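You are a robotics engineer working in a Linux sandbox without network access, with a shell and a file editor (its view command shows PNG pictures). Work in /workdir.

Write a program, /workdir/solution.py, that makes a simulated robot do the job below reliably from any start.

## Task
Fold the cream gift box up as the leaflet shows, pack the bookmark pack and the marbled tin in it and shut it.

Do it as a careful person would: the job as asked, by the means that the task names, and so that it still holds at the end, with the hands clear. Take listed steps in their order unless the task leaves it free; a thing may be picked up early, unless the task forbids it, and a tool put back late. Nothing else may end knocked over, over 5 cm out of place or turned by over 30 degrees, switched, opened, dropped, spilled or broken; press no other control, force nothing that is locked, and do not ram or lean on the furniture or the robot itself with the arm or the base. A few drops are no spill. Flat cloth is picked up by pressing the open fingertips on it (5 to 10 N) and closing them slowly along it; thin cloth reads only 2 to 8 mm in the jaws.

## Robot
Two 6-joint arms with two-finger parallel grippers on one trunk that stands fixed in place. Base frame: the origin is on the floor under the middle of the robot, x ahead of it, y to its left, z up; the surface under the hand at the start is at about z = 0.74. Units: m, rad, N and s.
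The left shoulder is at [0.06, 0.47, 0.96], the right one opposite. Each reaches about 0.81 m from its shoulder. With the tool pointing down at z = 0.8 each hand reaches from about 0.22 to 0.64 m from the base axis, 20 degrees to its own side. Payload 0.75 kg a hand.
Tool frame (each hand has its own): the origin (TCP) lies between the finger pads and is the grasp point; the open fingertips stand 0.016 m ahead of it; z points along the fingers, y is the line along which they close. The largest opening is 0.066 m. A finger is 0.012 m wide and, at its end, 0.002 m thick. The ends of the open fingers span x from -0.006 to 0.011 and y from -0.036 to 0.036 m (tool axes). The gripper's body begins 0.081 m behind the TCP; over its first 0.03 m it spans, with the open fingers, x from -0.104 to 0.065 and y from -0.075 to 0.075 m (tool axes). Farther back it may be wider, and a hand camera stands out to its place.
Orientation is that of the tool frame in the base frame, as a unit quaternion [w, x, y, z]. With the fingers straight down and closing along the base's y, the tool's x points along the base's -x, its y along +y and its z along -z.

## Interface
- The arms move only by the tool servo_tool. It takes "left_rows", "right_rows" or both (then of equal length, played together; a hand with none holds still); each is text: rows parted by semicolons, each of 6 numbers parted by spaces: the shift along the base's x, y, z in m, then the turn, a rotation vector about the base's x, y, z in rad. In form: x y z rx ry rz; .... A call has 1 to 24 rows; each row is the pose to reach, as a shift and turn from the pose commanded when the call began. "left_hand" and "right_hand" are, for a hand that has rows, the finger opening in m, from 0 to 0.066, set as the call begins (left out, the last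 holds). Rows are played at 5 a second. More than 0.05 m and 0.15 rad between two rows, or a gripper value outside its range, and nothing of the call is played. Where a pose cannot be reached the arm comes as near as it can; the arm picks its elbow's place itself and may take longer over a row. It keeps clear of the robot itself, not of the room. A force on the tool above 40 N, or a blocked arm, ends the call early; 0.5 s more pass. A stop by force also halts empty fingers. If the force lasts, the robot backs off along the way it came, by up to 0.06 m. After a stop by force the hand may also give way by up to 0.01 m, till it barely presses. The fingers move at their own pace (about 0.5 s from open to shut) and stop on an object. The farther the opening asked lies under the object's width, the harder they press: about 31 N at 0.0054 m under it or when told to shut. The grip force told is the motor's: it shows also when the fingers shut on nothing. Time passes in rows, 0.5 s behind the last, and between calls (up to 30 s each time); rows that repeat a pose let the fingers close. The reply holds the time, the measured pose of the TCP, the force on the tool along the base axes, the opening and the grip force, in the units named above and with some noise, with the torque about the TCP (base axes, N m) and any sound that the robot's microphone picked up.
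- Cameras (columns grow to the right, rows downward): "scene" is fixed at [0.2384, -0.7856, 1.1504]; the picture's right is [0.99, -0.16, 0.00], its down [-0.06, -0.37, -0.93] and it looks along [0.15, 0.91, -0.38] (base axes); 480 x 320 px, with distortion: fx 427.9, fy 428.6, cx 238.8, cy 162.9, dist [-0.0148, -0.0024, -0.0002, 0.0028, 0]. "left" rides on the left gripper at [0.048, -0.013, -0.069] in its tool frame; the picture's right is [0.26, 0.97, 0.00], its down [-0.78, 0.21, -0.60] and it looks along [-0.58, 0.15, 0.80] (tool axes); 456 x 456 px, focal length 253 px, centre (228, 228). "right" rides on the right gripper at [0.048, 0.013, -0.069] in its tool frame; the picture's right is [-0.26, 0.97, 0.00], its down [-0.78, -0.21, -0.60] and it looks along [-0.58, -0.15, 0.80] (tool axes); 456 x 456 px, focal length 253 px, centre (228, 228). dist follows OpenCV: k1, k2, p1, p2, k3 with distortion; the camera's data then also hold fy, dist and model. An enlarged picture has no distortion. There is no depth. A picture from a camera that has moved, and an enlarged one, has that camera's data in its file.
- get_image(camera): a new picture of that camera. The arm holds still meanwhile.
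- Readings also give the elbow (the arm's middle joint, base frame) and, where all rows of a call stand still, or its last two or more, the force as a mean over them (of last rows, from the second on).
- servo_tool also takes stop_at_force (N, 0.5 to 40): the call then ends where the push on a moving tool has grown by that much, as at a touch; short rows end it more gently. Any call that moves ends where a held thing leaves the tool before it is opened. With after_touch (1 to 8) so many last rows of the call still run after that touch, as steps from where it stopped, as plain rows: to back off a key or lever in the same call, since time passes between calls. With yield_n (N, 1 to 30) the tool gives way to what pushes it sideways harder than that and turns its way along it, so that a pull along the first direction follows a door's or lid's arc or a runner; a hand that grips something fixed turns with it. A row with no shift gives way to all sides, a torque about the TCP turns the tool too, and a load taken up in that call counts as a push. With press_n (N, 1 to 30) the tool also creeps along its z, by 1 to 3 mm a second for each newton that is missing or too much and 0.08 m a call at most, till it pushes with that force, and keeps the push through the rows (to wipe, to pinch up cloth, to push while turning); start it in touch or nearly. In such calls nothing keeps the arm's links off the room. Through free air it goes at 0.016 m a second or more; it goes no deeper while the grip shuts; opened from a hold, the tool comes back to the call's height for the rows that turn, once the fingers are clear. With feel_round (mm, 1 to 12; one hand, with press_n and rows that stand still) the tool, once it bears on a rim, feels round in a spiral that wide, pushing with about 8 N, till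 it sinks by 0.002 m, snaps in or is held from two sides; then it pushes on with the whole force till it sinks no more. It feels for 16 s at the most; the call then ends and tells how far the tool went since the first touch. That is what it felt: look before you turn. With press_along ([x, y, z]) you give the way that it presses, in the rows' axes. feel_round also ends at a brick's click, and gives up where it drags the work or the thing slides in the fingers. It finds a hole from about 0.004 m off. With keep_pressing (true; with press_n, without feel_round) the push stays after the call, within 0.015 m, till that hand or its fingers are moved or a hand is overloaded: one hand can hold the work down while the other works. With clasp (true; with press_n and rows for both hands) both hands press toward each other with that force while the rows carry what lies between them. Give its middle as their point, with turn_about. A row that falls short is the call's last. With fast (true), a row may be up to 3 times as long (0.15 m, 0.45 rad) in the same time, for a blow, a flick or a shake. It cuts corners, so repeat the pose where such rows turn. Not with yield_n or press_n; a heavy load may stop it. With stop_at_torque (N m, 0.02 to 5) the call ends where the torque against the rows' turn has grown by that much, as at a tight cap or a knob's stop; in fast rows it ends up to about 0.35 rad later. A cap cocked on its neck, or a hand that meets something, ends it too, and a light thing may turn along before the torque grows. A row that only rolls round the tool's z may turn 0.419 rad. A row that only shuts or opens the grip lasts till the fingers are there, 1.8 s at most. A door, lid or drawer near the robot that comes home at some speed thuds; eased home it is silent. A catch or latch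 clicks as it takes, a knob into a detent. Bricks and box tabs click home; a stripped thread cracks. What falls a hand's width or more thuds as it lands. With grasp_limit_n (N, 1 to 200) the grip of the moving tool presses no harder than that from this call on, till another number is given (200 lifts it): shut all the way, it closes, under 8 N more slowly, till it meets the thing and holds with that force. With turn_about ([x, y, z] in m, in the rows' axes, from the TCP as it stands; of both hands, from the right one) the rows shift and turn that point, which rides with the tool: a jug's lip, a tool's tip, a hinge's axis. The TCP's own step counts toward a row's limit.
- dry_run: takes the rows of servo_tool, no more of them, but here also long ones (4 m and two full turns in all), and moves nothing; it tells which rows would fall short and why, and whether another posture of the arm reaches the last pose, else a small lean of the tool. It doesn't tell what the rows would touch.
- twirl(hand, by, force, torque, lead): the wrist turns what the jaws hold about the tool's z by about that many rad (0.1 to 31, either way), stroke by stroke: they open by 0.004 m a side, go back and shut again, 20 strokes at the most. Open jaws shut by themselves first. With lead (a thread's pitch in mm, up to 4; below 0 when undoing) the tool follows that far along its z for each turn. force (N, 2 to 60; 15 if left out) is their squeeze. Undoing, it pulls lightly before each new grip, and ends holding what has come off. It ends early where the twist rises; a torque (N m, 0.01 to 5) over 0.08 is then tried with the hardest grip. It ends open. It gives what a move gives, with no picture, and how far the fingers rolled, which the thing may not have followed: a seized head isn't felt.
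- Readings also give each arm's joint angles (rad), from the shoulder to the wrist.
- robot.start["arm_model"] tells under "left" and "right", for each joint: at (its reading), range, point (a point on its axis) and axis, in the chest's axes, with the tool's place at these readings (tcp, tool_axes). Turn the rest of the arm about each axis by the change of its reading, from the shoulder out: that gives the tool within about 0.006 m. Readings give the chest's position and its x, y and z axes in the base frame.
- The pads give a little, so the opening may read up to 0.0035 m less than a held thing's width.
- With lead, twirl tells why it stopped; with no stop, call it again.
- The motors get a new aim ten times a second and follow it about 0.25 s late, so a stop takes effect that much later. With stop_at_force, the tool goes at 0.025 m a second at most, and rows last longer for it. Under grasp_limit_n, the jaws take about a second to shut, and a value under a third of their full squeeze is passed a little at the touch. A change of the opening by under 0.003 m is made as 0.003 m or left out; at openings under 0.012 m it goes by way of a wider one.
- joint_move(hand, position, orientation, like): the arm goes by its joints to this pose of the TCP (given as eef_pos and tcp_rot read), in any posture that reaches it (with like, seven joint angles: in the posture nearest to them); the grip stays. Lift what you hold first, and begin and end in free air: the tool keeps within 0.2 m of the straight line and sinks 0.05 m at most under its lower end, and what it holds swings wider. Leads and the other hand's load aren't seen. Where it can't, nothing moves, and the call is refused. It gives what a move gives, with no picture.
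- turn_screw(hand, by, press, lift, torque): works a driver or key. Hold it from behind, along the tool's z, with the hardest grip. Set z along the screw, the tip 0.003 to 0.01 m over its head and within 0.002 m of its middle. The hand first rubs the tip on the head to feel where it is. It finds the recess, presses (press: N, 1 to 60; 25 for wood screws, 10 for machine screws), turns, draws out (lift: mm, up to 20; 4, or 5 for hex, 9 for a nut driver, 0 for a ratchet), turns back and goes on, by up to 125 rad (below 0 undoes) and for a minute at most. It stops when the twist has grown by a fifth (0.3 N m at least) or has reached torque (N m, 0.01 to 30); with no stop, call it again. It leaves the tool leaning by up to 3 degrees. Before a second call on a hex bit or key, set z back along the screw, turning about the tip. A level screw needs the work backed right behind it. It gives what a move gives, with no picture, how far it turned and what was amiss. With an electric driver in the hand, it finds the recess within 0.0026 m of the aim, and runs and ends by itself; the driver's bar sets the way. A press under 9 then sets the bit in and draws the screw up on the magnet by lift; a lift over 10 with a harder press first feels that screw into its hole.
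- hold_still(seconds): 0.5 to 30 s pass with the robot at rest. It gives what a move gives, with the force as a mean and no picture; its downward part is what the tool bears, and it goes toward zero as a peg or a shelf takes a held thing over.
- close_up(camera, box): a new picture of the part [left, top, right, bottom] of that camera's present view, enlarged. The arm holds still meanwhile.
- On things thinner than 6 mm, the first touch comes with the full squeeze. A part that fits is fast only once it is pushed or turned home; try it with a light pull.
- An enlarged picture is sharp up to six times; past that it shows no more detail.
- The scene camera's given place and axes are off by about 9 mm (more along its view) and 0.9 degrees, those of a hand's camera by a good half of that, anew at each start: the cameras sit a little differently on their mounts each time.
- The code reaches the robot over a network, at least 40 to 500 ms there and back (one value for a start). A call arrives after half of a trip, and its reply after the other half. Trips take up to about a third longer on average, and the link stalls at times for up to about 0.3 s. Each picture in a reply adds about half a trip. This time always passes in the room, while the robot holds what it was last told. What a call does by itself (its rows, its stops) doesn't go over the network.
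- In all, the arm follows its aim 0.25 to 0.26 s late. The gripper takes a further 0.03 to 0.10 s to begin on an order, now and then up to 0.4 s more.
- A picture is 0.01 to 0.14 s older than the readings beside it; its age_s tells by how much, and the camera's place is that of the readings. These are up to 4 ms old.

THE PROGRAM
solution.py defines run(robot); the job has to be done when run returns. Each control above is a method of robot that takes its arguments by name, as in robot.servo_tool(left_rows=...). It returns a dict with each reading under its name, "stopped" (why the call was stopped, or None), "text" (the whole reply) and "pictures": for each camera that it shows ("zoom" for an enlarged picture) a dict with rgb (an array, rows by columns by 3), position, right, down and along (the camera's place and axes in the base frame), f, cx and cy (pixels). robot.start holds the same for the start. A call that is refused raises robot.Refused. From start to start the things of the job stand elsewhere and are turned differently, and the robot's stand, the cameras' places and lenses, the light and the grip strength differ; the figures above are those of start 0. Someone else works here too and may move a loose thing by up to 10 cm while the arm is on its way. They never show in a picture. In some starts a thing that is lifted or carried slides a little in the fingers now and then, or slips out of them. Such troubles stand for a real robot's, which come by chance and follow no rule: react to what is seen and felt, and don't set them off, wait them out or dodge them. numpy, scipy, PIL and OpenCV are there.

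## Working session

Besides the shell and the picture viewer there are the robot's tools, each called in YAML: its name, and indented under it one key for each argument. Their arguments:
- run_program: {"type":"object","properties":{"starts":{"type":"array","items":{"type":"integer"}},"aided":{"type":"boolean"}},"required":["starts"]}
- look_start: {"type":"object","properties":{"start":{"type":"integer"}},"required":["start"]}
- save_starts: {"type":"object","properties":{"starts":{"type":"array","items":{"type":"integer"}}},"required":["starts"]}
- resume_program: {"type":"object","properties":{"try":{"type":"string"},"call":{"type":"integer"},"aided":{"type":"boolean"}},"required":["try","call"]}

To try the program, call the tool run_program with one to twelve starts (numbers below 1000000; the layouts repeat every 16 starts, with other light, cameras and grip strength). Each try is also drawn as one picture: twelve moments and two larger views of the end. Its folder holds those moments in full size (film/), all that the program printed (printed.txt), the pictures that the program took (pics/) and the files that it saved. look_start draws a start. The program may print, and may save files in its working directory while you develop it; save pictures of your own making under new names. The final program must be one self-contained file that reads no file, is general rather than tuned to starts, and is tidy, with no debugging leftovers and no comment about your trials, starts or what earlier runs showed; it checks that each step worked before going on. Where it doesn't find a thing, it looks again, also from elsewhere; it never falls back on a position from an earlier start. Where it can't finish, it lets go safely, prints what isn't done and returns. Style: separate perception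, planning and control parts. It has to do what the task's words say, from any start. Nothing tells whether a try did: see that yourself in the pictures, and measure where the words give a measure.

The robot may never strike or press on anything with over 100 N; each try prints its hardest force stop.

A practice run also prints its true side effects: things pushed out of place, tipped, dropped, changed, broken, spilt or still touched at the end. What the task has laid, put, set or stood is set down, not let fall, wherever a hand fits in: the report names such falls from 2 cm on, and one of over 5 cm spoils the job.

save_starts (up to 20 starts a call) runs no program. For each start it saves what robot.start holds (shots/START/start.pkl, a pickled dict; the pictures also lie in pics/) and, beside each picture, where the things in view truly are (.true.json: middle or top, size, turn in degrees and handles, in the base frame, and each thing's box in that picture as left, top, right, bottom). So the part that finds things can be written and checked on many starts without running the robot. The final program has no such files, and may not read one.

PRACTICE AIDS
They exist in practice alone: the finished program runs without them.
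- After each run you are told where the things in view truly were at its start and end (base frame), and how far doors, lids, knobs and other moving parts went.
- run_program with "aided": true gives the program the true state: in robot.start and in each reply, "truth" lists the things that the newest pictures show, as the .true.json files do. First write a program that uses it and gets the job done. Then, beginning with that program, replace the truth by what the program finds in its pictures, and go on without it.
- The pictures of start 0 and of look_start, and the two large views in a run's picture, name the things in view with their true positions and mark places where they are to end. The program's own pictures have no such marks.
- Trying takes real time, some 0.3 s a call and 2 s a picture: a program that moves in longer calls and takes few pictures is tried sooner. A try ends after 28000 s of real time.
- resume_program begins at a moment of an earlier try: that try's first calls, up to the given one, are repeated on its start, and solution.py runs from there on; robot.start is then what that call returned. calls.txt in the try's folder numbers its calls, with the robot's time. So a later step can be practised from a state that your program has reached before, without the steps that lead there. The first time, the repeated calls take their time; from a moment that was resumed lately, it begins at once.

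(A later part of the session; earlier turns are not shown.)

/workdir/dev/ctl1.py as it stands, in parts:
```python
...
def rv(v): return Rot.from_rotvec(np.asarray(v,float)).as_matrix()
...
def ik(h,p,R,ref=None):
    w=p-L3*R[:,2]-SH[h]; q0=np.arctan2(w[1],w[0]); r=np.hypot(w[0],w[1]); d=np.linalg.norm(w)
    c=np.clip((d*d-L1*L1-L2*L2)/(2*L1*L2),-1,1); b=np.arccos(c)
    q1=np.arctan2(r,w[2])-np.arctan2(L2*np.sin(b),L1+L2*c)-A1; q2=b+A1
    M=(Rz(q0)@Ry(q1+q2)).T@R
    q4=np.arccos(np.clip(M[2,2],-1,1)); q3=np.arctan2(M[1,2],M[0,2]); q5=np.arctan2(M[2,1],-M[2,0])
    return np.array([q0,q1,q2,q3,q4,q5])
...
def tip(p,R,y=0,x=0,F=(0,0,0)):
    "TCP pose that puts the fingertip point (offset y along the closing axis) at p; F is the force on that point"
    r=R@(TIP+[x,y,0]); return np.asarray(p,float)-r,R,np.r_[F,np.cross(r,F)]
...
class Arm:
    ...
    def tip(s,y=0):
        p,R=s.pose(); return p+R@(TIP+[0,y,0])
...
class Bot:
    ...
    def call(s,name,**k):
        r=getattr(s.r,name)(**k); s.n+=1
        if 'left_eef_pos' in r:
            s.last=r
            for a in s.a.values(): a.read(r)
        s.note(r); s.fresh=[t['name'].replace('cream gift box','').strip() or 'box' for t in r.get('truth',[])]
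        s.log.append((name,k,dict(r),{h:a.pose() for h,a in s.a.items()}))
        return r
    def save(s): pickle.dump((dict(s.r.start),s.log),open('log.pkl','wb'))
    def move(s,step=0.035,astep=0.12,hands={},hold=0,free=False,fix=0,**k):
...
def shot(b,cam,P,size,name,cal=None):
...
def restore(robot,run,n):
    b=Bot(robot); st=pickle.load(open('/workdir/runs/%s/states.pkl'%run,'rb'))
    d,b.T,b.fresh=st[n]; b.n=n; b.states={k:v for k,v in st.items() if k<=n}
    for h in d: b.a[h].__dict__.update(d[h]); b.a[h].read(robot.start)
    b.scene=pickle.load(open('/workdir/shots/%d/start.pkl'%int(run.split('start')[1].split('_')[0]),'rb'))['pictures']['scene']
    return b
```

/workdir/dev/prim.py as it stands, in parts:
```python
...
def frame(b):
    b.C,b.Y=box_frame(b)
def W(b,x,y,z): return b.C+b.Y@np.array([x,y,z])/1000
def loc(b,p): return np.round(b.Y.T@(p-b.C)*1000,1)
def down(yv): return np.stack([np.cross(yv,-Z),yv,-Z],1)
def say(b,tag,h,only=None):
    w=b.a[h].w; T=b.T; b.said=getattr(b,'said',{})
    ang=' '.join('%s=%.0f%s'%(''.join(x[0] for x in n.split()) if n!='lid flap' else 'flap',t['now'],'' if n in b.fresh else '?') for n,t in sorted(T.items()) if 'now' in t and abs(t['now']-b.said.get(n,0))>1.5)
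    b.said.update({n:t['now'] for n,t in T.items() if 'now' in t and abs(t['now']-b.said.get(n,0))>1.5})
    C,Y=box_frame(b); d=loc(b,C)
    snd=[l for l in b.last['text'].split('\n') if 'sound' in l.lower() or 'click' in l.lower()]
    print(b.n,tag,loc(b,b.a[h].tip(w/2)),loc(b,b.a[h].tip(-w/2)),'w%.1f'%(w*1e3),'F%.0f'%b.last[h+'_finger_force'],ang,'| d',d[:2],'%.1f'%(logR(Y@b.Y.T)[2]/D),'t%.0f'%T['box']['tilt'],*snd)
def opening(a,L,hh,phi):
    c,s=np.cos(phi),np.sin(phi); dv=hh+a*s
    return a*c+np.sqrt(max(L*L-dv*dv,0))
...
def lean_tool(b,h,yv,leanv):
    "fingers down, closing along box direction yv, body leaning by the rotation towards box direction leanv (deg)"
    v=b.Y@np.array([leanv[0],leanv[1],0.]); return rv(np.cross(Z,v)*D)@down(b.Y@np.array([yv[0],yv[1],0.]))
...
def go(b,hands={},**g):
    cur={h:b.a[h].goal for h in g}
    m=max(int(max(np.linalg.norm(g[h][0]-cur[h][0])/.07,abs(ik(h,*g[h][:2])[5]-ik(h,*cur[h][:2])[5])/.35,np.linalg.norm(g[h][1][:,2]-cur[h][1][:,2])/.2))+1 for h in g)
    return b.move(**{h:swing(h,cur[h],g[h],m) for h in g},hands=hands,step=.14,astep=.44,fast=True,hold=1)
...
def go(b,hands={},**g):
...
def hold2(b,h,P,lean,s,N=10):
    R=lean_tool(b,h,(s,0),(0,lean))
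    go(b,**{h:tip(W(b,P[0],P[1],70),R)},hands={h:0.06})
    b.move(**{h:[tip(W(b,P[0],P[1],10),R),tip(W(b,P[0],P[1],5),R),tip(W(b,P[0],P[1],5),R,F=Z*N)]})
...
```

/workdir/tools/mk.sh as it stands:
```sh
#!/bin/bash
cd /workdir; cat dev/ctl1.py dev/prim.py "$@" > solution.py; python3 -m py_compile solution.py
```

```bash
cd /workdir; cat dev/e14.py; echo ------; cat dev/e15_lock.py; echo ------; cat dev/e16.py; echo -----; cat dev/fit0.py; echo ----; cat dev/kin0.py
```

```text
def run(robot):
    b=restore(robot,'036_start12',61); b.call('get_image',camera='scene')
    try:
        frame(b); lift(b,'left',.03)
        drag(b,'left',(0,140),(0.40,0.16),0,lean_tool(b,'left',(1,0),(0,15))); frame(b)
        for st in range(3):
            th=b.T['wall top']['now']+b.T['inner wall']['now']; a=min(61-47.3*np.cos(th*D),24)
            claw2(b,'left',(0,-117),(0,-1),47.3,th,a,42 if th>4 else 32,None,N=13,F=15,name='inner')
            if b.T['wall top']['now']+b.T['inner wall']['now']>22: break
        lift(b,'left',.03)
        drag(b,'left',(0,140),(0.39,0.01),0,lean_tool(b,'left',(1,0),(0,15))); frame(b)
        go(b,left=tip(W(b,0,160,110),lean_tool(b,'left',(1,0),(0,15))))
        hold2(b,'right',(0,-90),-35,-1)
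        ear2(b,'left',-1,1,-1,peak=155,name='lbe')
        ear2(b,'left',1,1,-1,(0,15),peak=155,name='rbe')
        lift(b,'right'); frame(b)
        go(b,right=tip(W(b,0,-200,130),lean_tool(b,'right',(-1,0),(0,-10))),left=tip(W(b,0,180,100),lean_tool(b,'left',(1,0),(0,20))))
        hold2(b,'left',(0,100),35,1)
        ear2(b,'right',-1,-1,1,name='lfe',peak=135)
        ear2(b,'right',1,-1,1,(-8,-20),name='rfe',peak=135)
        lift(b,'left',.05); go(b,right=tip(W(b,0,-200,100),lean_tool(b,'right',(0,1),(0,-30))))
        drag(b,'left',(0,140),(0.39,0.06),0,lean_tool(b,'left',(1,0),(0,15))); frame(b)
        hold2(b,'left',(0,5),38,1,12); say(b,'hold','left')
        strip2(b,'right','left',pics=True)
    finally: b.save()
------
def run(robot):
    b=restore(robot,'038_start12',146); b.call('get_image',camera='scene'); h='right'; x=0; g='left'
    try:
        frame(b); ew=b.Y@np.array([0,1.,0]); k=b.Y@np.array([1.,0,0])
        snd=lambda: [print('   ',l) for l in b.last['text'].split('\n') if not l.startswith(('left','right','chest','time','stops'))][:3]
        R=lambda t: rv(k*t*D)@down(ew)
        I=lambda p,t,w,F=(0,0): tip(W(b,x,*p),R(t),w/2000,F=b.Y@np.array([0,-F[0],F[1]]))
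        fl=np.array([-np.sin(20*D),np.cos(20*D)]); nf=np.array([fl[1],-fl[0]]); off=np.zeros(3)
        push=lambda a: chain(a,14+a/15,10,44)-fl*12-nf*3 if a<44 else chain(a,14+a/15,10,32,3.4)
        e=lead(b,h,[I(push(a),40,44,(1.5,0)) for a in np.linspace(28,68,6)],off,hands={h:.044},step=.016); say(b,'up68 %s'%e,h)
        e=lead(b,h,[I(push(a),40,44,(1.5,0)) for a in (78,88)],off,step=.012); say(b,'up88 %s'%e,h)
        e=lead(b,h,[I(chain(88,a,14,32,3.4),40-a/5,44,(1.5,1)) for a in (30,42)],off,step=.012); say(b,'over1 %s'%e,h)
        e=lead(b,h,[I(chain(86,56,17,32,3),27,44,(1,3)),I(chain(84,70,20,33,2.5),22,44,(0,4))],off,step=.012); say(b,'over2 %s'%e,h)
        q,Rl=b.a[g].goal[:2]
        b.move(**{g:[(q+Z*.006,Rl),(q+Z*.06+ew*.03,Rl),(q+Z*.08+ew*.09,Rl)]}); say(b,' free',h)
        e=lead(b,h,[I(chain(85,82,22,33,2),12,44,(0,4))],off,step=.008,astep=.1); say(b,'e10 %s'%e,h)
        e=lead(b,h,[I(chain(86,90,30,33),0,39,(0,4))],off,hands={h:.039},step=.008,astep=.1); say(b,'e30 %s'%e,h)
        e=lead(b,h,[I(chain(89,92,58,33),-3,27,(0,3))],off,hands={h:.027},step=.008,astep=.1); say(b,'e60 %s'%e,h)
        b.move(right=I((-58.5,17)+off[1:]*1e3,-3,9.5,(0,3)),hands={h:0.0},hold=5,step=.005); say(b,'pinch',h); snd()
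        for t in (5,-5):
            b.move(right=I((-58.5,17)+off[1:]*1e3,t,9.5,(0,5)),hold=1,astep=.06); say(b,'roll',h); snd()
        b.move(right=I((-58.5,17),0,9.5),hands={h:0.024},hold=3); say(b,'open',h); snd()
    finally: b.save()
------
def run(robot):
    b=restore(robot,'042_start12',159); b.call('get_image',camera='scene'); h='right'
    try:
        lift(b,h,.07); frame(b)
        R=lean_tool(b,h,(-1,0),(0,-10))
        go(b,right=tip(W(b,0,-62,65),R),hands={h:0.06})
        b.move(right=[tip(W(b,0,-62,55),R),tip(W(b,0,-62,51),R,F=Z*10)],hold=3,step=.005); say(b,'seat',h); snd(b)
        b.move(right=[tip(W(b,0,-62,50),R,F=Z*20)],hold=3,step=.005); say(b,'seat',h); snd(b)
        b.call('hold_still',seconds=5); say(b,'held',h); snd(b)
        lift(b,h); say(b,'up',h); park(b,h)
        drag(b,'left',(0,160),(0.41,0.02),0,lean_tool(b,'left',(1,0),(0,15)))
        for nm,H,e in (('left lid wing',(-87,185),(-1,0)),('right lid wing',(87,185),(1,0)),('lid flap',(0,236.5),(0,1))):
            for st in range(4):
                th=b.T[nm]['now']; last=th>(15 if 'wing' in nm else 15); a=min(60-39*np.cos(th*D),32 if last else 24); w='wing' in nm and last
                claw2(b,'left',H,e,39,th,a,46 if last else 38,None,N=12,over=22 if w else 0,hold=3 if w else 0,name=nm)
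                if last: break
        park(b,'left')
        pickplace(b,'right','bookmark pack',(-28,-15),(0,1))
        pickplace(b,'right','marbled tin',(53,-5),(0,1))
    finally: b.save()
-----
import numpy as np, cv2, pickle, sys
exec(open('/workdir/dev/base0.py').read())
HALF=[(0,-164.3),(32,-164.3),(34,-167.4),(65,-167.4),(67,-164.3),(85,-164.3),(88,-120.4),(88,-113.7),(91.5,-113.7),None,(94,-113.7),(94,-122.2),(125.5,-122.2),(136.4,-103),(136.4,-63.2),(138.7,-63.2),(138.7,63.2),(136.4,63.2),(136.4,98),(126,116.7),(94,116.7),None,(94,120.5),(110,133),(126,165),(126,217),(87,231),(87,236.5),(82,236.5),(70.5,275.7),(0,275.7),None,(32,-61.7),(32,-57),(68.5,-57),(68.5,-61.7),(32,-61.7)]
def samples(sp=5):
    P=[];N=[];I=[]
    for sg in (1,-1):
        for k,(a,b) in enumerate(zip(HALF,HALF[1:])):
            if a is None or b is None: continue
            a=np.array(a,float);b=np.array(b,float);L=np.linalg.norm(b-a)
            if L<4: continue
            n=max(1,int((L-3)/sp)); t=(b-a)/L; nn=np.array([t[1],-t[0]])
            for j in range(n):
                p=a+t*(1.5+(L-3)*(j+.5)/n)
                P.append([sg*p[0],p[1],0]);N.append([sg*nn[0],nn[1],0]);I.append(k)
    return np.array(P)/1000,np.array(N),np.array(I)
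def camRt(c): return np.stack([c['right'],c['down'],c['along']],1).astype(float),np.array(c['position'],float)
def ortho(R): u,_,v=np.linalg.svd(R); return u@v
def project(c,R,t,P):
    d=(P-t)@R
    return np.stack([c['cx']+c['f']*d[:,0]/d[:,2],c['cy']+c['f']*d[:,1]/d[:,2]],1),d[:,2]
def fitcam(c,R,t,P,N,fm,rads=(22,16,10,6,4,3,3)):
    im=c['rgb'].astype(np.float32); g=cv2.GaussianBlur(im[...,0],(0,0),0.7)
    R0,t0=R.copy(),t.copy()
    for rad in rads:
        uv,z=project(c,R,t,P); T=np.cross([0,0,1],N)
        u2,_=project(c,R,t,P+T*1e-3); u3,_=project(c,R,t,P+N*1e-3)
        tt=u2-uv; n=np.stack([tt[:,1],-tt[:,0]],1); n/=np.linalg.norm(n,axis=1)[:,None]; n*=np.sign(((u3-uv)*n).sum(1))[:,None]
        s=np.arange(-rad-1,rad+1.01,0.5)
        X=(uv[:,None,:]+s[None,:,None]*n[:,None,:]-0.5).astype(np.float32)
        pr=cv2.remap(g,X[...,0],X[...,1],cv2.INTER_LINEAR,borderMode=cv2.BORDER_REPLICATE)
        m=cv2.remap(fm,X[...,0],X[...,1],cv2.INTER_NEAREST,borderValue=1)
        gr=(pr[:,:-2]-pr[:,2:]); gr[(m[:,2:]>0)|(m[:,:-2]>0)]=0
        k=np.argmax(gr*np.exp(-0.5*(s[1:-1]/rad/1.2)**2),1); k=np.clip(k,1,gr.shape[1]-2); ii=np.arange(len(k))
        a,b,cc=gr[ii,k-1],gr[ii,k],gr[ii,k+1]
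        off=s[1:-1][k]+0.5*np.clip(0.5*(a-cc)/np.minimum(a-2*b+cc,-1e-3),-1,1)
        ok=(z>0.02)&(b>15)&(a>0)&(cc>0)
        tgt=uv+off[:,None]*n
        for it in range(5):
            uv,_=project(c,R,t,P); r=((uv-tgt)*n).sum(1)
            J=[]
            for j in range(6):
                e=np.zeros(6);e[j]=1e-5
                u,_=project(c,rv(e[3:])@R,t+e[:3],P); J.append(((u-uv)*n).sum(1)/1e-5)
            J=np.array(J).T; w=ok/(1+(r/(rad*0.25))**2)**2
            W=np.diag([1/.02**2]*3+[1/.1**2]*3)*rad**2*.1
            H=J.T@(J*w[:,None])+W
            dx=-np.linalg.solve(H,J.T@(w*r)+W@np.r_[t-t0,logR(R@R0.T)])
            t=t+dx[:3];R=rv(dx[3:])@R
    return R,t,r,ok&(abs(r)<2),np.sqrt(np.diag(np.linalg.inv(H))),tgt
if __name__=='__main__':
    st,log=pickle.load(open('runs/004_start12/log.pkl','rb'))
    T={t['name']:t for t in log[-1][2]['truth']}
    ctr=np.array([0.387,0.029,0.7428]); yaw=1.7*D
    P,N,I=samples(); Pw=P@Rz(yaw).T+ctr; Nw=N@Rz(yaw).T
    out=[];res=[];ims=[]
    for a,b in zip(log,log[1:]):
        if b[0]=='get_image': b[2].update({k:v for k,v in a[2].items() if k not in b[2]})
    for h in ('left','right'):
        L=[l for l in log if l[0]=='get_image' and l[1]['camera']==h]
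        mx=np.max([l[2]['pictures'][h]['rgb'][...,0] for l in L],0)
        fm=cv2.dilate((cv2.GaussianBlur(mx,(0,0),1)<95).astype(np.uint8),np.ones((7,7)))
        for l in L:
            c=l[2]['pictures'][h]; R0,t0=camRt(c); R0=ortho(R0)
            R,t,r,ok,sd,tgt=fitcam(c,R0,t0,Pw,Nw,fm)
            p=np.array(l[2][h+'_eef_pos']); Rt=qmat(l[2][h+'_tcp_rot'])
            dR=R@R0.T; ptrue=t+dR@(p-t0)
            print(h,ok.sum(),'%.2f'%r[ok].std(),'dp',np.round((ptrue-p)*1e3,1),'drot',np.round(logR(dR)/D,1),'tool',np.round(Rt.T@logR(dR)/D,1),'sd',np.round(sd[:3]*1e3,1),np.round(Rt.T@(t0-p)*1e3,1))
            out.append((h,l[2][h+'_joint angles'],p,Rt,R0,t0,R,t,sd,l[2][h+'_ft_force']))
            im=c['rgb'].copy(); uv,z=project(c,R,t,Pw)
            for u,o in zip(uv[z>0],ok[z>0]): cv2.circle(im,tuple(np.clip(u,-999,999).astype(int).tolist()),1,(0,255,0) if o else (255,0,0),-1)
            ims.append(im)
    pickle.dump((st['arm_model'],out),open('tmp/cal12.pkl','wb'))
    sys.path.insert(0,'tools'); from mont import mont; mont(ims,'tmp/m.png',6,0.6)
----
exec(open('/workdir/dev/base0.py').read())
from scipy.optimize import least_squares
J=[0,1,3,4,5,6]
def fk(m,q):
    R=np.eye(3);t=np.zeros(3);ax=[];pt=[]
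    for k,j in enumerate(J):
        a=np.array(m['axis'][j]);a/=np.linalg.norm(a);p=np.array(m['point'][j])+[0,0,.96]
        ax.append(R@a);pt.append(R@p+t)
        Q=rv(a*(q[k]-m['at'][j])); t=t+R@(p-Q@p); R=R@Q
    return R@(np.array(m['tcp'])+[0,0,.96])+t,R@np.array(m['tool_axes']).T,np.array(ax),np.array(pt)
if __name__=='__main__':
  am,out=pickle.load(open('tmp/cal12.pkl','rb'))
  for h in am:
    m=am[h]; p,R,ax,pt=fk(m,np.zeros(6)); print(h,p,R,ax,pt,sep='\n')
    O=[o for o in out if o[0]==h]
    for o in O[:4]:
        p,R,_,_=fk(m,np.array(o[1])[J]); print((p-o[2])*1e3,logR(R@o[3].T)/D)
    for mode in (0,1):
      def res(x):
        r=[]
        for o in O:
            q=np.array(o[1])[J]; p,R,ax,pt=fk(m,q)
            tau=np.array([np.cross((p*.35+pt[4]*.65 if j<3 else p*.5+pt[4]*.5)-pt[j],[0,0,-1])@ax[j] for j in range(6)])
            p2,R2,_,_=fk(m,q+x[:6]+(np.r_[0,x[12],x[13],x[14],x[14],0]*tau if mode else 0))
            Rc=R.T@o[4]; tc=o[3].T@(o[5]-o[2])
            Rp=R2@rv(x[9:12])@o[3].T@o[4]; tp=(p2-p+o[2])+R2@(tc+x[6:9])
            tcp=lambda R_,t_: t_-R_@o[4].T@(o[5]-o[2])
            r.append(np.r_[(tcp(Rp,tp)-tcp(o[6],o[7]))*1e3,logR(Rp@o[6].T)/D*3])
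        return np.r_[np.ravel(r),x[:6]/.04,x[6:9]/.004,x[9:12]/.008,x[12:]/.3]
      s=least_squares(res,np.zeros(15)); r=s.fun[:72].reshape(-1,6)
      print('dq',s.x[:6]/D,'cam',s.x[6:9]*1e3,s.x[9:12]/D,s.x[12:],'rms',r.std(0)/[1,1,1,3,3,3])
```

View /workdir/start0/pics/000_scene.png

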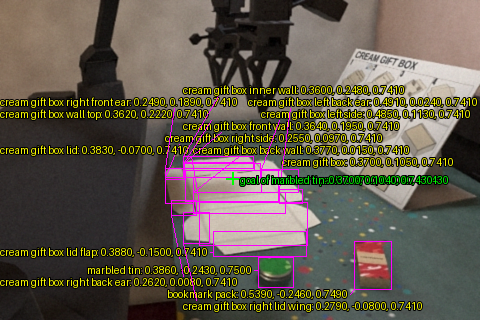

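```bash
cd /workdir; ls runs/043_start12 runs/043_start12/film; cat runs/043_start12/printed.txt | tail -50; ls tmp | head -80
```

```text
runs/043_start12:
calls.txt
film
film.png
log.pkl
pics
printed.txt
solution.py
states.pkl

runs/043_start12/film:
00_235s.png
01_249s.png
02_256s.png
03_270s.png
04_286s.png
05_301s.png
06_319s.png
07_337s.png
08_356s.png
09_375s.png
10_397s.png
11_398s.png
164 seat [-29.9 -63.2  50.5] [ 29.4 -63.5  50.4] w59.3 F0 fw=91 iw=99 lbe=75 lfe=91 ls=89 rbe=80 rfe=91 rs=89 wt=80 | d [0.  0.1] 0.0 t0 heard: click, click
    heard: click, click
165 seat [-29.8 -63.4  50.5] [ 29.5 -63.6  50.4] w59.3 F0  | d [0.  0.1] 0.0 t0
166 held [-29.7 -63.3  50.5] [ 29.6 -63.5  50.4] w59.3 F0  | d [0.2 0.3] 0.1 t0
167 up [-29.9 -62.9 124.7] [ 29.8 -63.6 124.3] w59.7 F0  | d [0.  0.1] 0.0 t0
174 drag [ 47.7 127.7  68.6] [-18.2 126.5  68.6] w65.9 F0  | d [ 17.4 -21.3] 0.0 t0
178 left lid wing close [-70.8 184.5   2.2] [-127.6  185.5    0. ] w56.9 F10  | d [-1.7  0.6] 0.1 t0
179   roll [-73.7 186.6   3.3] [-105.8  186.9   28.9] w41.0 F0 llw=21 | d [-3.4  2. ] 0.4 t0
180   open [-67.8 183.9  53.2] [-124.7  184.1   53.5] w56.9 F0  | d [1.8 0. ] 0.3 t0
184 left lid wing close [-66.3 185.5   2.4] [-124.   186.1    2.7] w57.7 F10  | d [-1. -0.] 0.0 t0
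185   roll [-67.4 186.5   3.6] [-93.2 186.7  30.7] w37.4 F0 llw=97 | d [-1.   0.1] 0.0 t0
186   over [-75.4 187.8   6.6] [-77.5 187.8   8.9] w3.1 F24 llw=146 | d [-1.   0.1] 0.0 t0
187   held [-75.3 187.9   6.7] [-77.4 187.8   9. ] w3.1 F20  | d [-1.  -0.1] -0.0 t0
STOP stopped in row 2 (left hand): the force on the tool passed its limit at 40 N (the readings are from after the stop); the commanded pose is now the measured one []
188   open [-63.3 184.1   3.8] [-91.3 184.4  34.7] w41.7 F12 llw=88 | d [ 4.  -3.8] -0.6 t4
192 right lid wing close [132.6 187.8   1.7] [ 68.  187.5   3.6] w64.7 F10 llw=100 | d [101.8 -19.9] -16.0 t0
193   roll [ 88.8 186.7  15.8] [ 68.7 186.7   0.9] w25.0 F0 llw=82 | d [102.4 -19.9] -16.0 t0
194   open [116.1 187.5  49.4] [ 66.2 187.4  49.4] w49.9 F1  | d [103.6 -21.3] -15.9 t4
STOP stopped in row 2 (left hand): the force on the tool passed its limit at 40 N (the readings are from after the stop); the commanded pose is now the measured one []
198 right lid wing close [-139.8  232.4    2.2] [-160.9  232.2    2.5] w21.1 F4 llw=73 | d [-110.9   69.9] 21.2 t0
STOP stopped in row 3 (left hand): the force on the tool passed its limit at 44 N (the readings are from after the stop); the commanded pose is now the measured one []
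199   roll [-132.1  229.9    3.5] [-145.7  229.7    2.5] w13.7 F0  | d [-97.   67.3] 21.6 t0
200   open [-261.8  261.4   18.3] [-312.1  260.4   17.5] w50.3 F0  | d [-48.3  69. ] 30.2 t0
204 right lid wing close [127.5 190.8  -0.7] [ 70.9 190.5   1.6] w56.6 F10  | d [1.7 0.4] -0.3 t0
205   roll [109.8 189.3  33.1] [ 71.1 188.9   3.3] w48.8 F6  | d [1.9 0.4] -0.1 t0
206   open [130.4 188.9  50.9] [ 65.3 188.8  51.2] w65.1 F0  | d [-4.   0.4] 0.1 t0
210 right lid wing close [122.8 189.1  -0.8] [ 70.5 188.9   1.6] w52.3 F2  | d [ 2.1 -0. ] -0.1 t0
211   roll [ 88.5 187.9  17.4] [ 70.  187.9   3.7] w23.0 F0  | d [ 2.1 -0. ] -0.1 t0
212   open [115.4 187.1  51.1] [ 65.5 187.1  51.3] w49.9 F0  | d [-3.6  2.1] -0.3 t0
216 lid flap close [ -3.1 276.8  -0.1] [ -2.6 222.6   1.7] w54.2 F9  | d [0.5 0.9] 0.0 t0
217   roll [ -3.4 259.9  32.2] [ -3.2 224.3   3.6] w45.6 F5 flap=58 | d [0.5 0.9] 0.0 t0
218   open [  0.6 278.9  51.5] [  0.7 217.3  51. ] w61.6 F0 flap=25 | d [ 3.6 -5. ] -0.1 t0
222 lid flap close [ -1.1 272.5   2.1] [ -0.8 214.8   2.1] w57.7 F10  | d [-0.4  0.3] -0.0 t0
223   roll [ -1.6 239.2  29.1] [ -1.3 214.6   3.6] w35.5 F0 flap=103 | d [-0.4  0.7] -0.0 t0
224   open [  0.7 265.8  51.6] [  0.8 214.7  51.3] w51.1 F0 flap=45 | d [ 0.3 -4. ] -0.2 t0
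pick bookmark pack 0 3.314898351125458
230 grip [-283.6 -289.2    4. ] [-242.7 -283.9    4. ] w41.3 F12  | d [0. 0.] 0.0 t0
STOP stopped in row 6 (right hand): the held thing left the tool; the commanded pose is now the measured one []
233 put [-72.  -67.5  13.8] [-72.2 -33.2  14.3] w34.3 F13 iw=91 wt=88 | d [ 0.1 -0.2] 0.2 t0
pick marbled tin 0 3.2540715096227557
238 grip [-158.2 -274.8    3.9] [-168.8 -323.2    4.2] w49.5 F13  | d [0. 0.] 0.0 t0
STOP None ['right hand out of reach, approached as far as the arm can: row 9 (row 9: joint 2 at its end (1 is at the shoulder); short by 0.005 m and 0.0 rad)']
STOP None ['right hand out of reach, approached as far as the arm can: row 8 (row 8: joint 2 at its end (1 is at the shoulder); short by 0.007 m and 0.0 rad)']
241 put [-35.7 -66.7  48.6] [ -36.7 -115.8   47.8] w49.1 F12  | d [0.6 1.2] 0.2 t0
STOP None ['right hand out of reach, approached as far as the arm can: row 1 (row 1: joint 2 at its end (1 is at the shoulder); short by 0.007 m and 0.017 rad)']
calls 242
a1.py
a2.py
a3.py
a4.py
a5.py
a6.py
cal12.pkl
m.png
top16.py
```

```bash
cd /workdir; cat >> dev/prim.py <<'EOF'
def claw3(b,h,H,e,L,th0,a,phi,s=None,N=12,F=12,over=0,hold=0,name='',ao=32):
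    frame(b); Hw=W(b,H[0],H[1],0); ew=b.Y@np.array([e[0],e[1],0.]); k=np.cross(ew,Z)
    if s is None: s=min((1,-1),key=lambda s:max(abs(ik(h,Hw,rv(k*f*D)@down(s*ew))[5]) for f in (0,23,46)))
    R=lambda f: rv(k*f*D)@down(s*ew)
    A=lambda z,f,w,n=0,a=a: tip(Hw-ew*a/1000+Z*(z+2.5+2*np.sin(max(f,0)*D))/1000,R(f),-s*w/2000,F=Z*n)
    f0=0 if th0>4 else -2.5
    hh=L*np.sin(th0*D); w0=a+L*np.cos(th0*D)
    go(b,**{h:A(hh+20,f0,66)},hands={h:0.066})
    b.move(**{h:[A(10,f0,66),A(6,f0,66),A(0,f0,66),A(0,f0,66,N/2),A(0,f0,66,N)]},step=0.02)
    b.move(**{h:A(0,f0,w0,N)},hands={h:0.0},hold=3,grasp_limit_n=F); say(b,name+' close',h)
    w0=b.a[h].w*1000; a2=w0-L*np.cos(th0*D)
    fs=np.linspace(f0,phi,int(np.ceil((phi-f0)/8.4))+1)[1:]
    b.move(**{h:[A(0,f,opening(a2,L,hh,f*D),N) for f in fs]},astep=.149); say(b,'  roll',h)
    w=b.a[h].w*1000
    if over:
        b.move(**{h:[A(0,phi,w+(4-w)*t,N*.7,a+(ao-a)*t) for t in (.2,.4,.6,.8,1)]},hands={h:0.0},hold=2,grasp_limit_n=over); say(b,'  over',h)
        b.move(**{h:A(-2,phi,4,N,ao)},hold=5*hold); say(b,'  held',h)
        d=loc(b,b.a[h].tip())-[H[0],H[1],1.4]; u=-(d[0]*e[0]+d[1]*e[1]); r=np.hypot(u,d[2]); t0=180-np.degrees(np.arctan2(d[2],u))
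        P=lambda t,f,z=0: tip(Hw+ew*r*np.cos(t*D)/1000+Z*(1.4+z+r*np.sin(t*D))/1000,R(f))
        b.move(**{h:[P(t0+(97-t0)*x,phi+(7-phi)*x) for x in np.linspace(0,1,7)[1:]]},grasp_limit_n=200); say(b,'  back',h)
        b.move(**{h:[P(97,7)]*2+[P(97,7,40)]},hands={h:0.03})
    else:
        w2=min(66,max(w+16,50))
        b.move(**{h:[A(1,phi*.7,(w+w2)/2,3),A(4,phi*.5,w2),A(8,phi*.4,w2),A(L*.8+20,0,w2)]},hands={h:w2/1000},grasp_limit_n=200)
    say(b,'  open',h)
EOF
cat > dev/e17.py <<'EOF'
def run(robot):
    b=restore(robot,'043_start12',174); b.call('get_image',camera='scene'); h='right'
    try:
        for nm,H,e in (('left lid wing',(-87,185),(-1,0)),('right lid wing',(87,185),(1,0)),('lid flap',(0,236.5),(0,1))):
            for st in range(3):
                th=b.T[nm]['now']; last=th>15; a=min(61-39*np.cos(th*D),32 if last else 24)
                claw3(b,'left',H,e,39,th,a,46 if last else 40,over=22 if last else 0,hold=2,name=nm)
                if last: break
        shot(b,'scene',W(b,0,100,20),0.2,'w')
    finally: b.save()
EOF
tools/mk.sh dev/e17.py
```

```text
(no output)
```

resume_program:
  try: "043_start12"
  call: 174
  aided: true

```text
start 12: the program ran to its end; ended at 355 s after 47 calls; force stops 0; side effects: none; picture: runs/044_start12/film.png
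truly, at the start (base frame, m): cream gift box middle [0.387, 0.029, 0.741], turned 2.0 degrees; bookmark pack middle [0.295, -0.261, 0.749], turned -161.0 degrees; cream gift box inside top [0.387, 0.031, 0.743], turned 2.0 degrees; marbled tin middle [0.39, -0.251, 0.75], turned 44.0 degrees; cream gift box back wall middle [0.384, 0.119, 0.741], turned to -0.0 degrees (shut 90.0, open 0.0); cream gift box left back ear middle [0.269, 0.115, 0.741], turned to 0.0 degrees (shut 90.0, open 0.0); cream gift box left side middle [0.272, 0.026, 0.741], turned to 0.0 degrees (shut 90.0, open 0.0); cream gift box lid middle [0.382, 0.204, 0.741], turned to -0.0 degrees (shut 90.0, open 0.0); cream gift box left lid wing middle [0.277, 0.204, 0.741], turned to 0.0 degrees (shut 90.0, open 0.0); cream gift box front wall middle [0.389, -0.061, 0.741], turned to -0.0 degrees (shut 90.0, open 0.0); cream gift box right back ear middle [0.499, 0.122, 0.741], turned to 0.0 degrees (shut 90.0, open 0.0); cream gift box left front ear middle [0.274, -0.067, 0.741], turned to -0.0 degrees (shut 90.0, open 0.0); cream gift box right side middle [0.502, 0.032, 0.741], turned to 0.0 degrees (shut 90.0, open 0.0); cream gift box inner wall middle [0.391, -0.115, 0.741], turned to 0.0 degrees (shut 90.0, open 0.0); cream gift box wall top middle [0.39, -0.088, 0.741], turned to -0.0 degrees (shut 90.0, open 0.0); cream gift box right lid wing middle [0.486, 0.21, 0.741], turned to 0.0 degrees (shut 90.0, open 0.0)
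truly, at the end (base frame, m): cream gift box middle [0.41, 0.034, 0.742], turned -2.0 degrees; bookmark pack middle [0.295, -0.261, 0.749], turned -161.0 degrees; cream gift box inside top [0.41, 0.036, 0.743], turned -2.0 degrees; marbled tin middle [0.39, -0.251, 0.75], turned 44.0 degrees; cream gift box lid flap middle [0.419, 0.269, 0.761], turned to 96.0 degrees (shut 90.0, open 0.0); cream gift box lid middle [0.417, 0.209, 0.742], turned to -0.3 degrees (shut 90.0, open 0.0); cream gift box right lid wing middle [0.508, 0.208, 0.759], turned to 77.1 degrees (shut 90.0, open 0.0); cream gift box left lid wing middle [0.326, 0.216, 0.759], turned to 77.0 degrees (shut 90.0, open 0.0); cream gift box back wall middle [0.413, 0.124, 0.742], turned to 0.2 degrees (shut 90.0, open 0.0); cream gift box right back ear middle [0.478, 0.1, 0.766], turned to 79.3 degrees (shut 90.0, open 0.0); cream gift box left back ear middle [0.346, 0.107, 0.766], turned to 74.9 degrees (shut 90.0, open 0.0); cream gift box wall top middle [0.407, -0.029, 0.789], turned to 80.5 degrees (shut 90.0, open 0.0); cream gift box front wall middle [0.407, -0.033, 0.765], turned to 89.5 degrees (shut 90.0, open 0.0); cream gift box inner wall middle [0.407, -0.025, 0.767], turned to 98.5 degrees (shut 90.0, open 0.0); cream gift box right side middle [0.501, 0.03, 0.765], turned to 88.7 degrees (shut 90.0, open 0.0); cream gift box left side middle [0.318, 0.038, 0.765], turned to 88.7 degrees (shut 90.0, open 0.0)
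truly, parts that move: cream gift box back wall turns from 90 (shut) to 0 (open) degrees: -0 at the start, -1.7 to 1.2 on the way, 0.2 at the end; cream gift box left back ear turns from 90 (shut) to 0 (open) degrees: 0 at the start, 0 to 75.1 on the way, 74.9 at the end; cream gift box left side turns from 90 (shut) to 0 (open) degrees: 0 at the start, 0 to 88.8 on the way, 88.7 at the end; cream gift box lid turns from 90 (shut) to 0 (open) degrees: -0 at the start, -3.9 to 1.3 on the way, -0.3 at the end; cream gift box left lid wing turns from 90 (shut) to 0 (open) degrees: 0 at the start, 0 to 138.9 on the way, 77 at the end; cream gift box front wall turns from 90 (shut) to 0 (open) degrees: -0 at the start, -0 to 90.6 on the way, 89.5 at the end; cream gift box right back ear turns from 90 (shut) to 0 (open) degrees: 0 at the start, 0 to 79.5 on the way, 79.3 at the end; cream gift box left front ear turns from 90 (shut) to 0 (open) degrees: -0 at the start, -0 to -0 on the way, -0 at the end

180   roll [-72.1 187.9   3.6] [-103.5  188.    30.5] w41.3 F0 llw=15 | d [-3.5  2.3] 0.4 t0
181   open [-66.7 184.7  52.6] [-124.   184.9   52.9] w57.3 F0  | d [ 1.8 -1.3] -0.1 t0
185 left lid wing close [-67.3 184.5   2.3] [-126.2  185.3    2.5] w58.9 F10  | d [-1.3  0.2] -0.1 t0
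186   roll [-71.3 185.8   3.8] [-99.4 186.   34.1] w41.3 F6 llw=83 | d [-1.2  0.2] -0.1 t0
STOP stopped in row 5 (left hand): the held thing left the tool; the commanded pose is now the measured one []
187   over [-66.9 187.4   5.5] [-71.9 187.5  11. ] w7.4 F2 llw=126 | d [ 2.3 -4.3] -3.9 t0
188   held [-62.8 187.2   4.3] [-64.4 187.3   5.9] w2.3 F22 llw=139 | d [ 4.3 -4.9] -4.1 t0
189   back [-83.  184.8  26.4] [-85.  184.8  26.6] w2.0 F33 llw=92 | d [ 0.8 -1.7] -0.5 t5
190   open [-68.6 185.8  64.6] [-98.  185.9  67.9] w29.6 F0 llw=77 | d [ 0.3 -1.6] -0.5 t0
194 right lid wing close [125.9 187.8  -0.6] [ 67.4 188.2   1.7] w58.5 F10  | d [ 0.8 -0.1] 0.1 t0
195   roll [ 99.9 186.7  29.5] [ 68.3 186.3   3.4] w41.0 F0 rlw=17 | d [ 0.9 -0.2] -0.1 t0
196   open [124.5 185.2  56. ] [ 67.6 185.4  55.3] w56.9 F0  | d [-2.2  0.8] 0.1 t0
200 right lid wing close [124.  185.1   1.7] [ 65.9 185.5   1.7] w58.1 F10  | d [0.2 0. ] -0.1 t0
201   roll [ 93.5 185.8  33.7] [ 65.6 185.9   4.7] w40.2 F4 rlw=90 | d [-0.3  0.6] 0.1 t0
202   over [ 59.8 187.    8.3] [ 58.5 187.    6.9] w2.0 F33 rlw=138 | d [-7.8 -2.4] 3.6 t0
203   held [ 59.9 187.    8.3] [ 58.3 186.9   6.6] w2.3 F21  | d [-7.8 -2.4] 3.6 t0
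204   back [ 86.7 185.   31.8] [ 84.7 185.1  31.5] w2.0 F33 rlw=92 | d [-1.1  1.8] -0.7 t5
205   open [ 99.5 184.3  70.3] [ 70.1 184.4  66.7] w29.6 F0 rlw=77 | d [-0.5  0.8] -0.4 t0
209 lid flap close [ -1.5 276.6  -0.6] [ -1.6 215.9   2. ] w60.8 F9  | d [-0.  1.] 0.0 t0
210   roll [ -3.4 251.8  32.3] [ -3.2 217.8   3.5] w44.5 F0 flap=27 | d [-0.6  2.2] 0.1 t0
211   open [  0.6 275.9  53. ] [  0.5 215.1  52.6] w60.8 F0  | d [ 1.5 -0.7] -0.1 t0
215 lid flap close [ -1.6 271.2   2.5] [ -1.7 211.1   2. ] w60.1 F10  | d [-0.1  0.6] 0.1 t0
216   roll [ -2.5 234.7  27.9] [ -2.4 210.7   2.8] w34.7 F1 flap=110 | d [-0.6  0.8] 0.1 t0
217   over [ -4.5 218.3   8. ] [ -4.3 213.3   2.5] w7.4 F25 flap=163 | d [2.8 3.6] 1.5 t0
218   held [ -4.  217.6   7.6] [ -3.9 212.9   2.5] w7.0 F25  | d [3.6 3. ] 1.6 t0
219   back [ -0.2 237.6  22.6] [ -0.2 231.5  21.8] w6.2 F22 bw=-2 l=-4 | d [ 0.5 69.7] 0.0 t39
220   open [  0.5 249.3  62.9] [  0.4 219.2  59. ] w30.4 F0 bw=0 l=-0 flap=96 | d [-0.4  6.6] -0.3 t0
calls 221
```

```bash
cd /workdir; cat runs/044_start12/calls.txt | tail -12; ls runs/044_start12/film; cat runs/035_start12/printed.txt | tail -32
```

```text
210 336.4 s servo_tool
211 338.6 s servo_tool
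212 339.9 s servo_tool
213 341.1 s servo_tool
214 342.9 s servo_tool
215 344.4 s servo_tool
216 346.3 s servo_tool
217 348.3 s servo_tool
218 351.1 s servo_tool
219 353.0 s servo_tool
220 354.6 s servo_tool
221 354.6 s close_up
00_254s.png
01_268s.png
02_268s.png
03_279s.png
04_294s.png
05_294s.png
06_311s.png
07_311s.png
08_327s.png
09_346s.png
10_346s.png
11_355s.png
264 drag [ 81.2 151.9  72.1] [ 17.5 168.8  71.9] w65.9 F0 fw=89 iw=89 lbe=93 lfe=90? llw=97 ls=88 flap=97 rbe=88 rfe=90? rlw=12 rs=88 wt=79 | d [24.4 -1.5] -3.5 t0
268 right lid wing close [125.2 177.    2.1] [ 66.3 176.7   2. ] w58.9 F10  | d [ 0.3 -0. ] 0.0 t0
269   roll [ 99.8 177.3  31.6] [ 68.3 177.    3.7] w42.1 F4 rlw=66 | d [-2.3 -1.5] 1.5 t0
270   open [124.5 174.4  54.7] [ 66.4 174.3  54.5] w58.1 F0 iw=87 rlw=35 | d [-7.  -1.3] 2.2 t0
274 right lid wing close [112.6 175.3   1.4] [ 57.6 175.    1.9] w55.0 F5 rlw=46 | d [ 0.4 -0.1] 0.1 t0
275   roll [ 72.4 174.6  19.4] [ 56.4 174.1   2.9] w23.0 F0 fw=87 iw=59 rlw=132 | d [-1.   0.6] -0.4 t0
276   over [ 62.5 175.6   8.4] [ 57.3 175.6   3. ] w7.4 F27 rlw=165 | d [-2.2  2.7] -1.1 t0
277   held [ 62.5 175.8   8.4] [ 57.3 175.8   3.1] w7.4 F26  | d [-2.4  2.9] -1.0 t0
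278   open [109.5 174.5  53.8] [ 59.6 174.5  53.6] w49.9 F0 rlw=96 | d [-3.2  2.9] -1.1 t0
281  low [ -0.3 -26.3   8.1] [ -0.2 -76.6   8. ] w50.3 F0  | d [0. 0.] 0.0 t0
282  pinch [  0.7 -50.2   4.5] [  0.9 -73.6   4.6] w23.4 F31 iw=108 wt=50 | d [ 1.2 -7.1] 0.3 t0
285 hold [ 0.5 93.4  5.9] [ 0.5 93.4  5.9] w0.0 F25 bw=-2 fw=89 iw=114 l=2 wt=44 | d [ 2.  -8.2] 0.2 t0
286  roll [  0.8 -53.2   4.7] [  0.9 -74.8   1.8] w21.8 F31 bw=-4 iw=121 wt=39 | d [ 1.4 -8.6] -0.1 t1
287  roll [  2.4 -52.6  14.5] [  2.5 -74.3  15.9] w21.8 F32 bw=6 iw=119 l=1 | d [ 2.7 -8.4] 0.3 t6
288  roll [  1.2 -53.7   5.9] [  1.2 -75.    3. ] w21.5 F30 bw=-3 iw=123 l=3 wt=37 | d [ 2.  -9.7] -0.1 t0
289  roll [  2.7 -53.   14.7] [  2.9 -74.5  16.2] w21.5 F31 bw=6 iw=120 l=1 wt=39 | d [ 2.9 -8.5] 0.3 t6
290  back [  2.5 -54.    5.7] [  2.6 -75.5   5.7] w21.5 F30 bw=1 | d [ 2.8 -9.2] 0.2 t1
291  open [ -8.4 -32.8  71. ] [ -7.8 -73.4  70.9] w40.6 F3 bw=9 iw=99 l=20 wt=59 | d [-1.9 -1.7] -2.1 t29
calls 291
[array([-1. ,  0.8, -1.1]), array([ 0.3,  2.5, -0.6]), array([-0.5, -0.3, -0.4]), array([-0.1,  1.7,  1.6]), array([-1.1,  0. , -0.2])]
```

View /workdir/runs/044_start12/film.png

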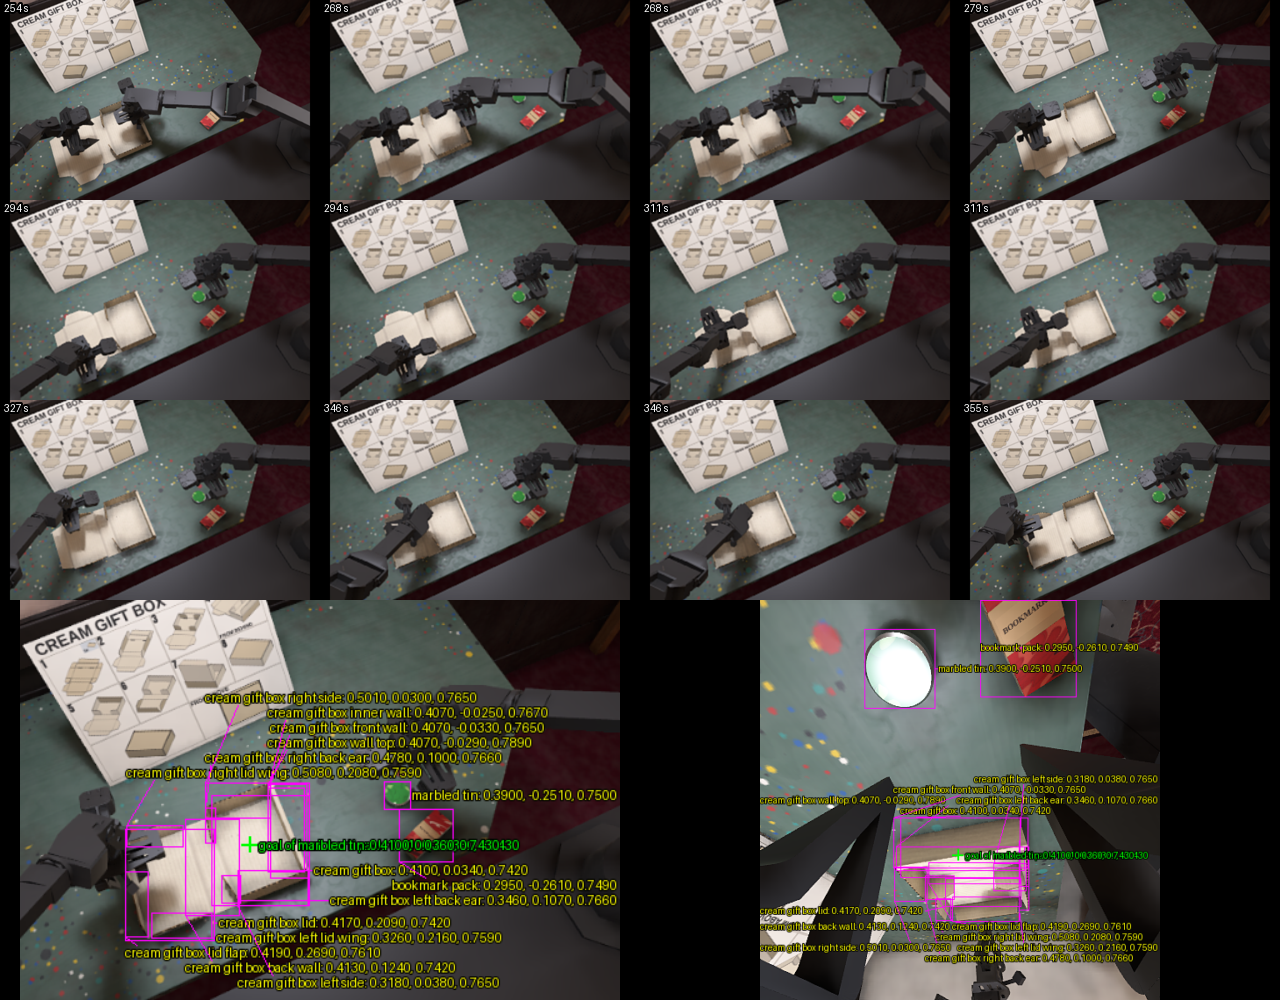

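```bash
cd /workdir; cat >> dev/prim.py <<'EOF'
def claw4(b,h,H,e,L,th0,a,phi,s=None,N=12,F=12,over=0,hold=0,name=''):
    frame(b); Hw=W(b,H[0],H[1],0); ew=b.Y@np.array([e[0],e[1],0.]); k=np.cross(ew,Z)
    if s is None: s=min((1,-1),key=lambda s:max(abs(ik(h,Hw,rv(k*f*D)@down(s*ew))[5]) for f in (0,23,46)))
    R=lambda f: rv(k*f*D)@down(s*ew)
    A=lambda z,f,w,n=0,a=a: tip(Hw-ew*a/1000+Z*(z+2.5+2*np.sin(max(f,0)*D))/1000,R(f),-s*w/2000,F=Z*n)
    f0=0 if th0>4 else -2.5
    hh=L*np.sin(th0*D); w0=a+L*np.cos(th0*D)
    go(b,**{h:A(hh+20,f0,66)},hands={h:0.066})
    b.move(**{h:[A(10,f0,66),A(6,f0,66),A(0,f0,66),A(0,f0,66,N/2),A(0,f0,66,N)]},step=0.02)
    b.move(**{h:A(0,f0,w0,N)},hands={h:0.0},hold=3,grasp_limit_n=F); say(b,name+' close',h)
    w0=b.a[h].w*1000; a2=w0-L*np.cos(th0*D)
    fs=np.linspace(f0,phi,int(np.ceil((phi-f0)/8.4))+1)[1:]
    b.move(**{h:[A(0,f,opening(a2,L,hh,f*D),N) for f in fs]},astep=.149); say(b,'  roll',h)
    w=b.a[h].w*1000
    if over:
        b.move(**{h:A(0,phi,7,N)},hands={h:0.0},hold=4+5*hold,grasp_limit_n=over); say(b,'  over',h)
        w=b.a[h].w*1000
        b.move(**{h:A(0,phi-4,20,6)},hands={h:.02},grasp_limit_n=200)
        b.move(**{h:[A(0,30,34,6)]},hands={h:.034},astep=.149)
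        b.move(**{h:[A(0,20,52,3),A(3,12,52),A(8,6,52),A(L+15,0,52)]},hands={h:.052},astep=.149)
    else:
        w2=min(66,max(w+16,50))
        b.move(**{h:[A(1,phi*.7,(w+w2)/2,3),A(4,phi*.5,w2),A(8,phi*.4,w2),A(L*.8+20,0,w2)]},hands={h:w2/1000},grasp_limit_n=200)
    say(b,'  open',h)
def lidpt(bw,l,s,d=0):
    "point of the lid in the box's y-z plane: s from its hinge, d towards its inner side"
    u=lambda a: np.array([np.cos(a*D),np.sin(a*D)])
    return np.array([66.6,1.4])+47*u(bw)+s*u(bw+l)+d*u(bw+l+90)
EOF
cat > dev/e18.py <<'EOF'
def run(robot):
    b=restore(robot,'044_start12',220); b.call('get_image',camera='scene'); h='left'
    try:
        for nm,H,e in (('left lid wing',(-87,185),(-1,0)),('right lid wing',(87,185),(1,0))):
            claw4(b,'left',H,e,39,b.T[nm]['now'],31,46,N=16,over=22,hold=1,name=nm)
        frame(b)
        R=lambda t: lean_tool(b,h,(0,1),(0,t))
        go(b,left=tip(W(b,0,232,90),R(0)),hands={h:.03})
        hold2(b,'right',(0,-12),-30,-1,12); say(b,'hold','right')
        f=b.T['lid flap']['now']
        P=lambda a,t,F=0: tip(W(b,0,*lidpt(a,0,122.9+22*np.cos(f*D),22*np.sin(f*D))),R(t),F=-Z*F)
        b.move(left=P(0,0),free=True); b.move(left=P(0,0),hands={h:0},hold=4,grasp_limit_n=12); say(b,'pinch',h)
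        b.move(left=[P(a,-a*.75,1) for a in np.linspace(0,55,12)[1:]],hold=5); say(b,'raised',h)
        shot(b,'scene',W(b,0,80,80),0.2,'raised')
        b.move(left=[P(a,-a*.75,.5) for a in np.linspace(55,28,6)[1:]]); say(b,'back',h)
        p=P(28,-21); b.move(left=[p,p,(p[0]-p[1][:,2]*.05,p[1])],hands={h:.03},grasp_limit_n=200); say(b,'open',h)
        shot(b,'scene',W(b,0,80,80),0.2,'rest')
    finally: b.save()
EOF
tools/mk.sh dev/e18.py
```

```text
(no output)
```

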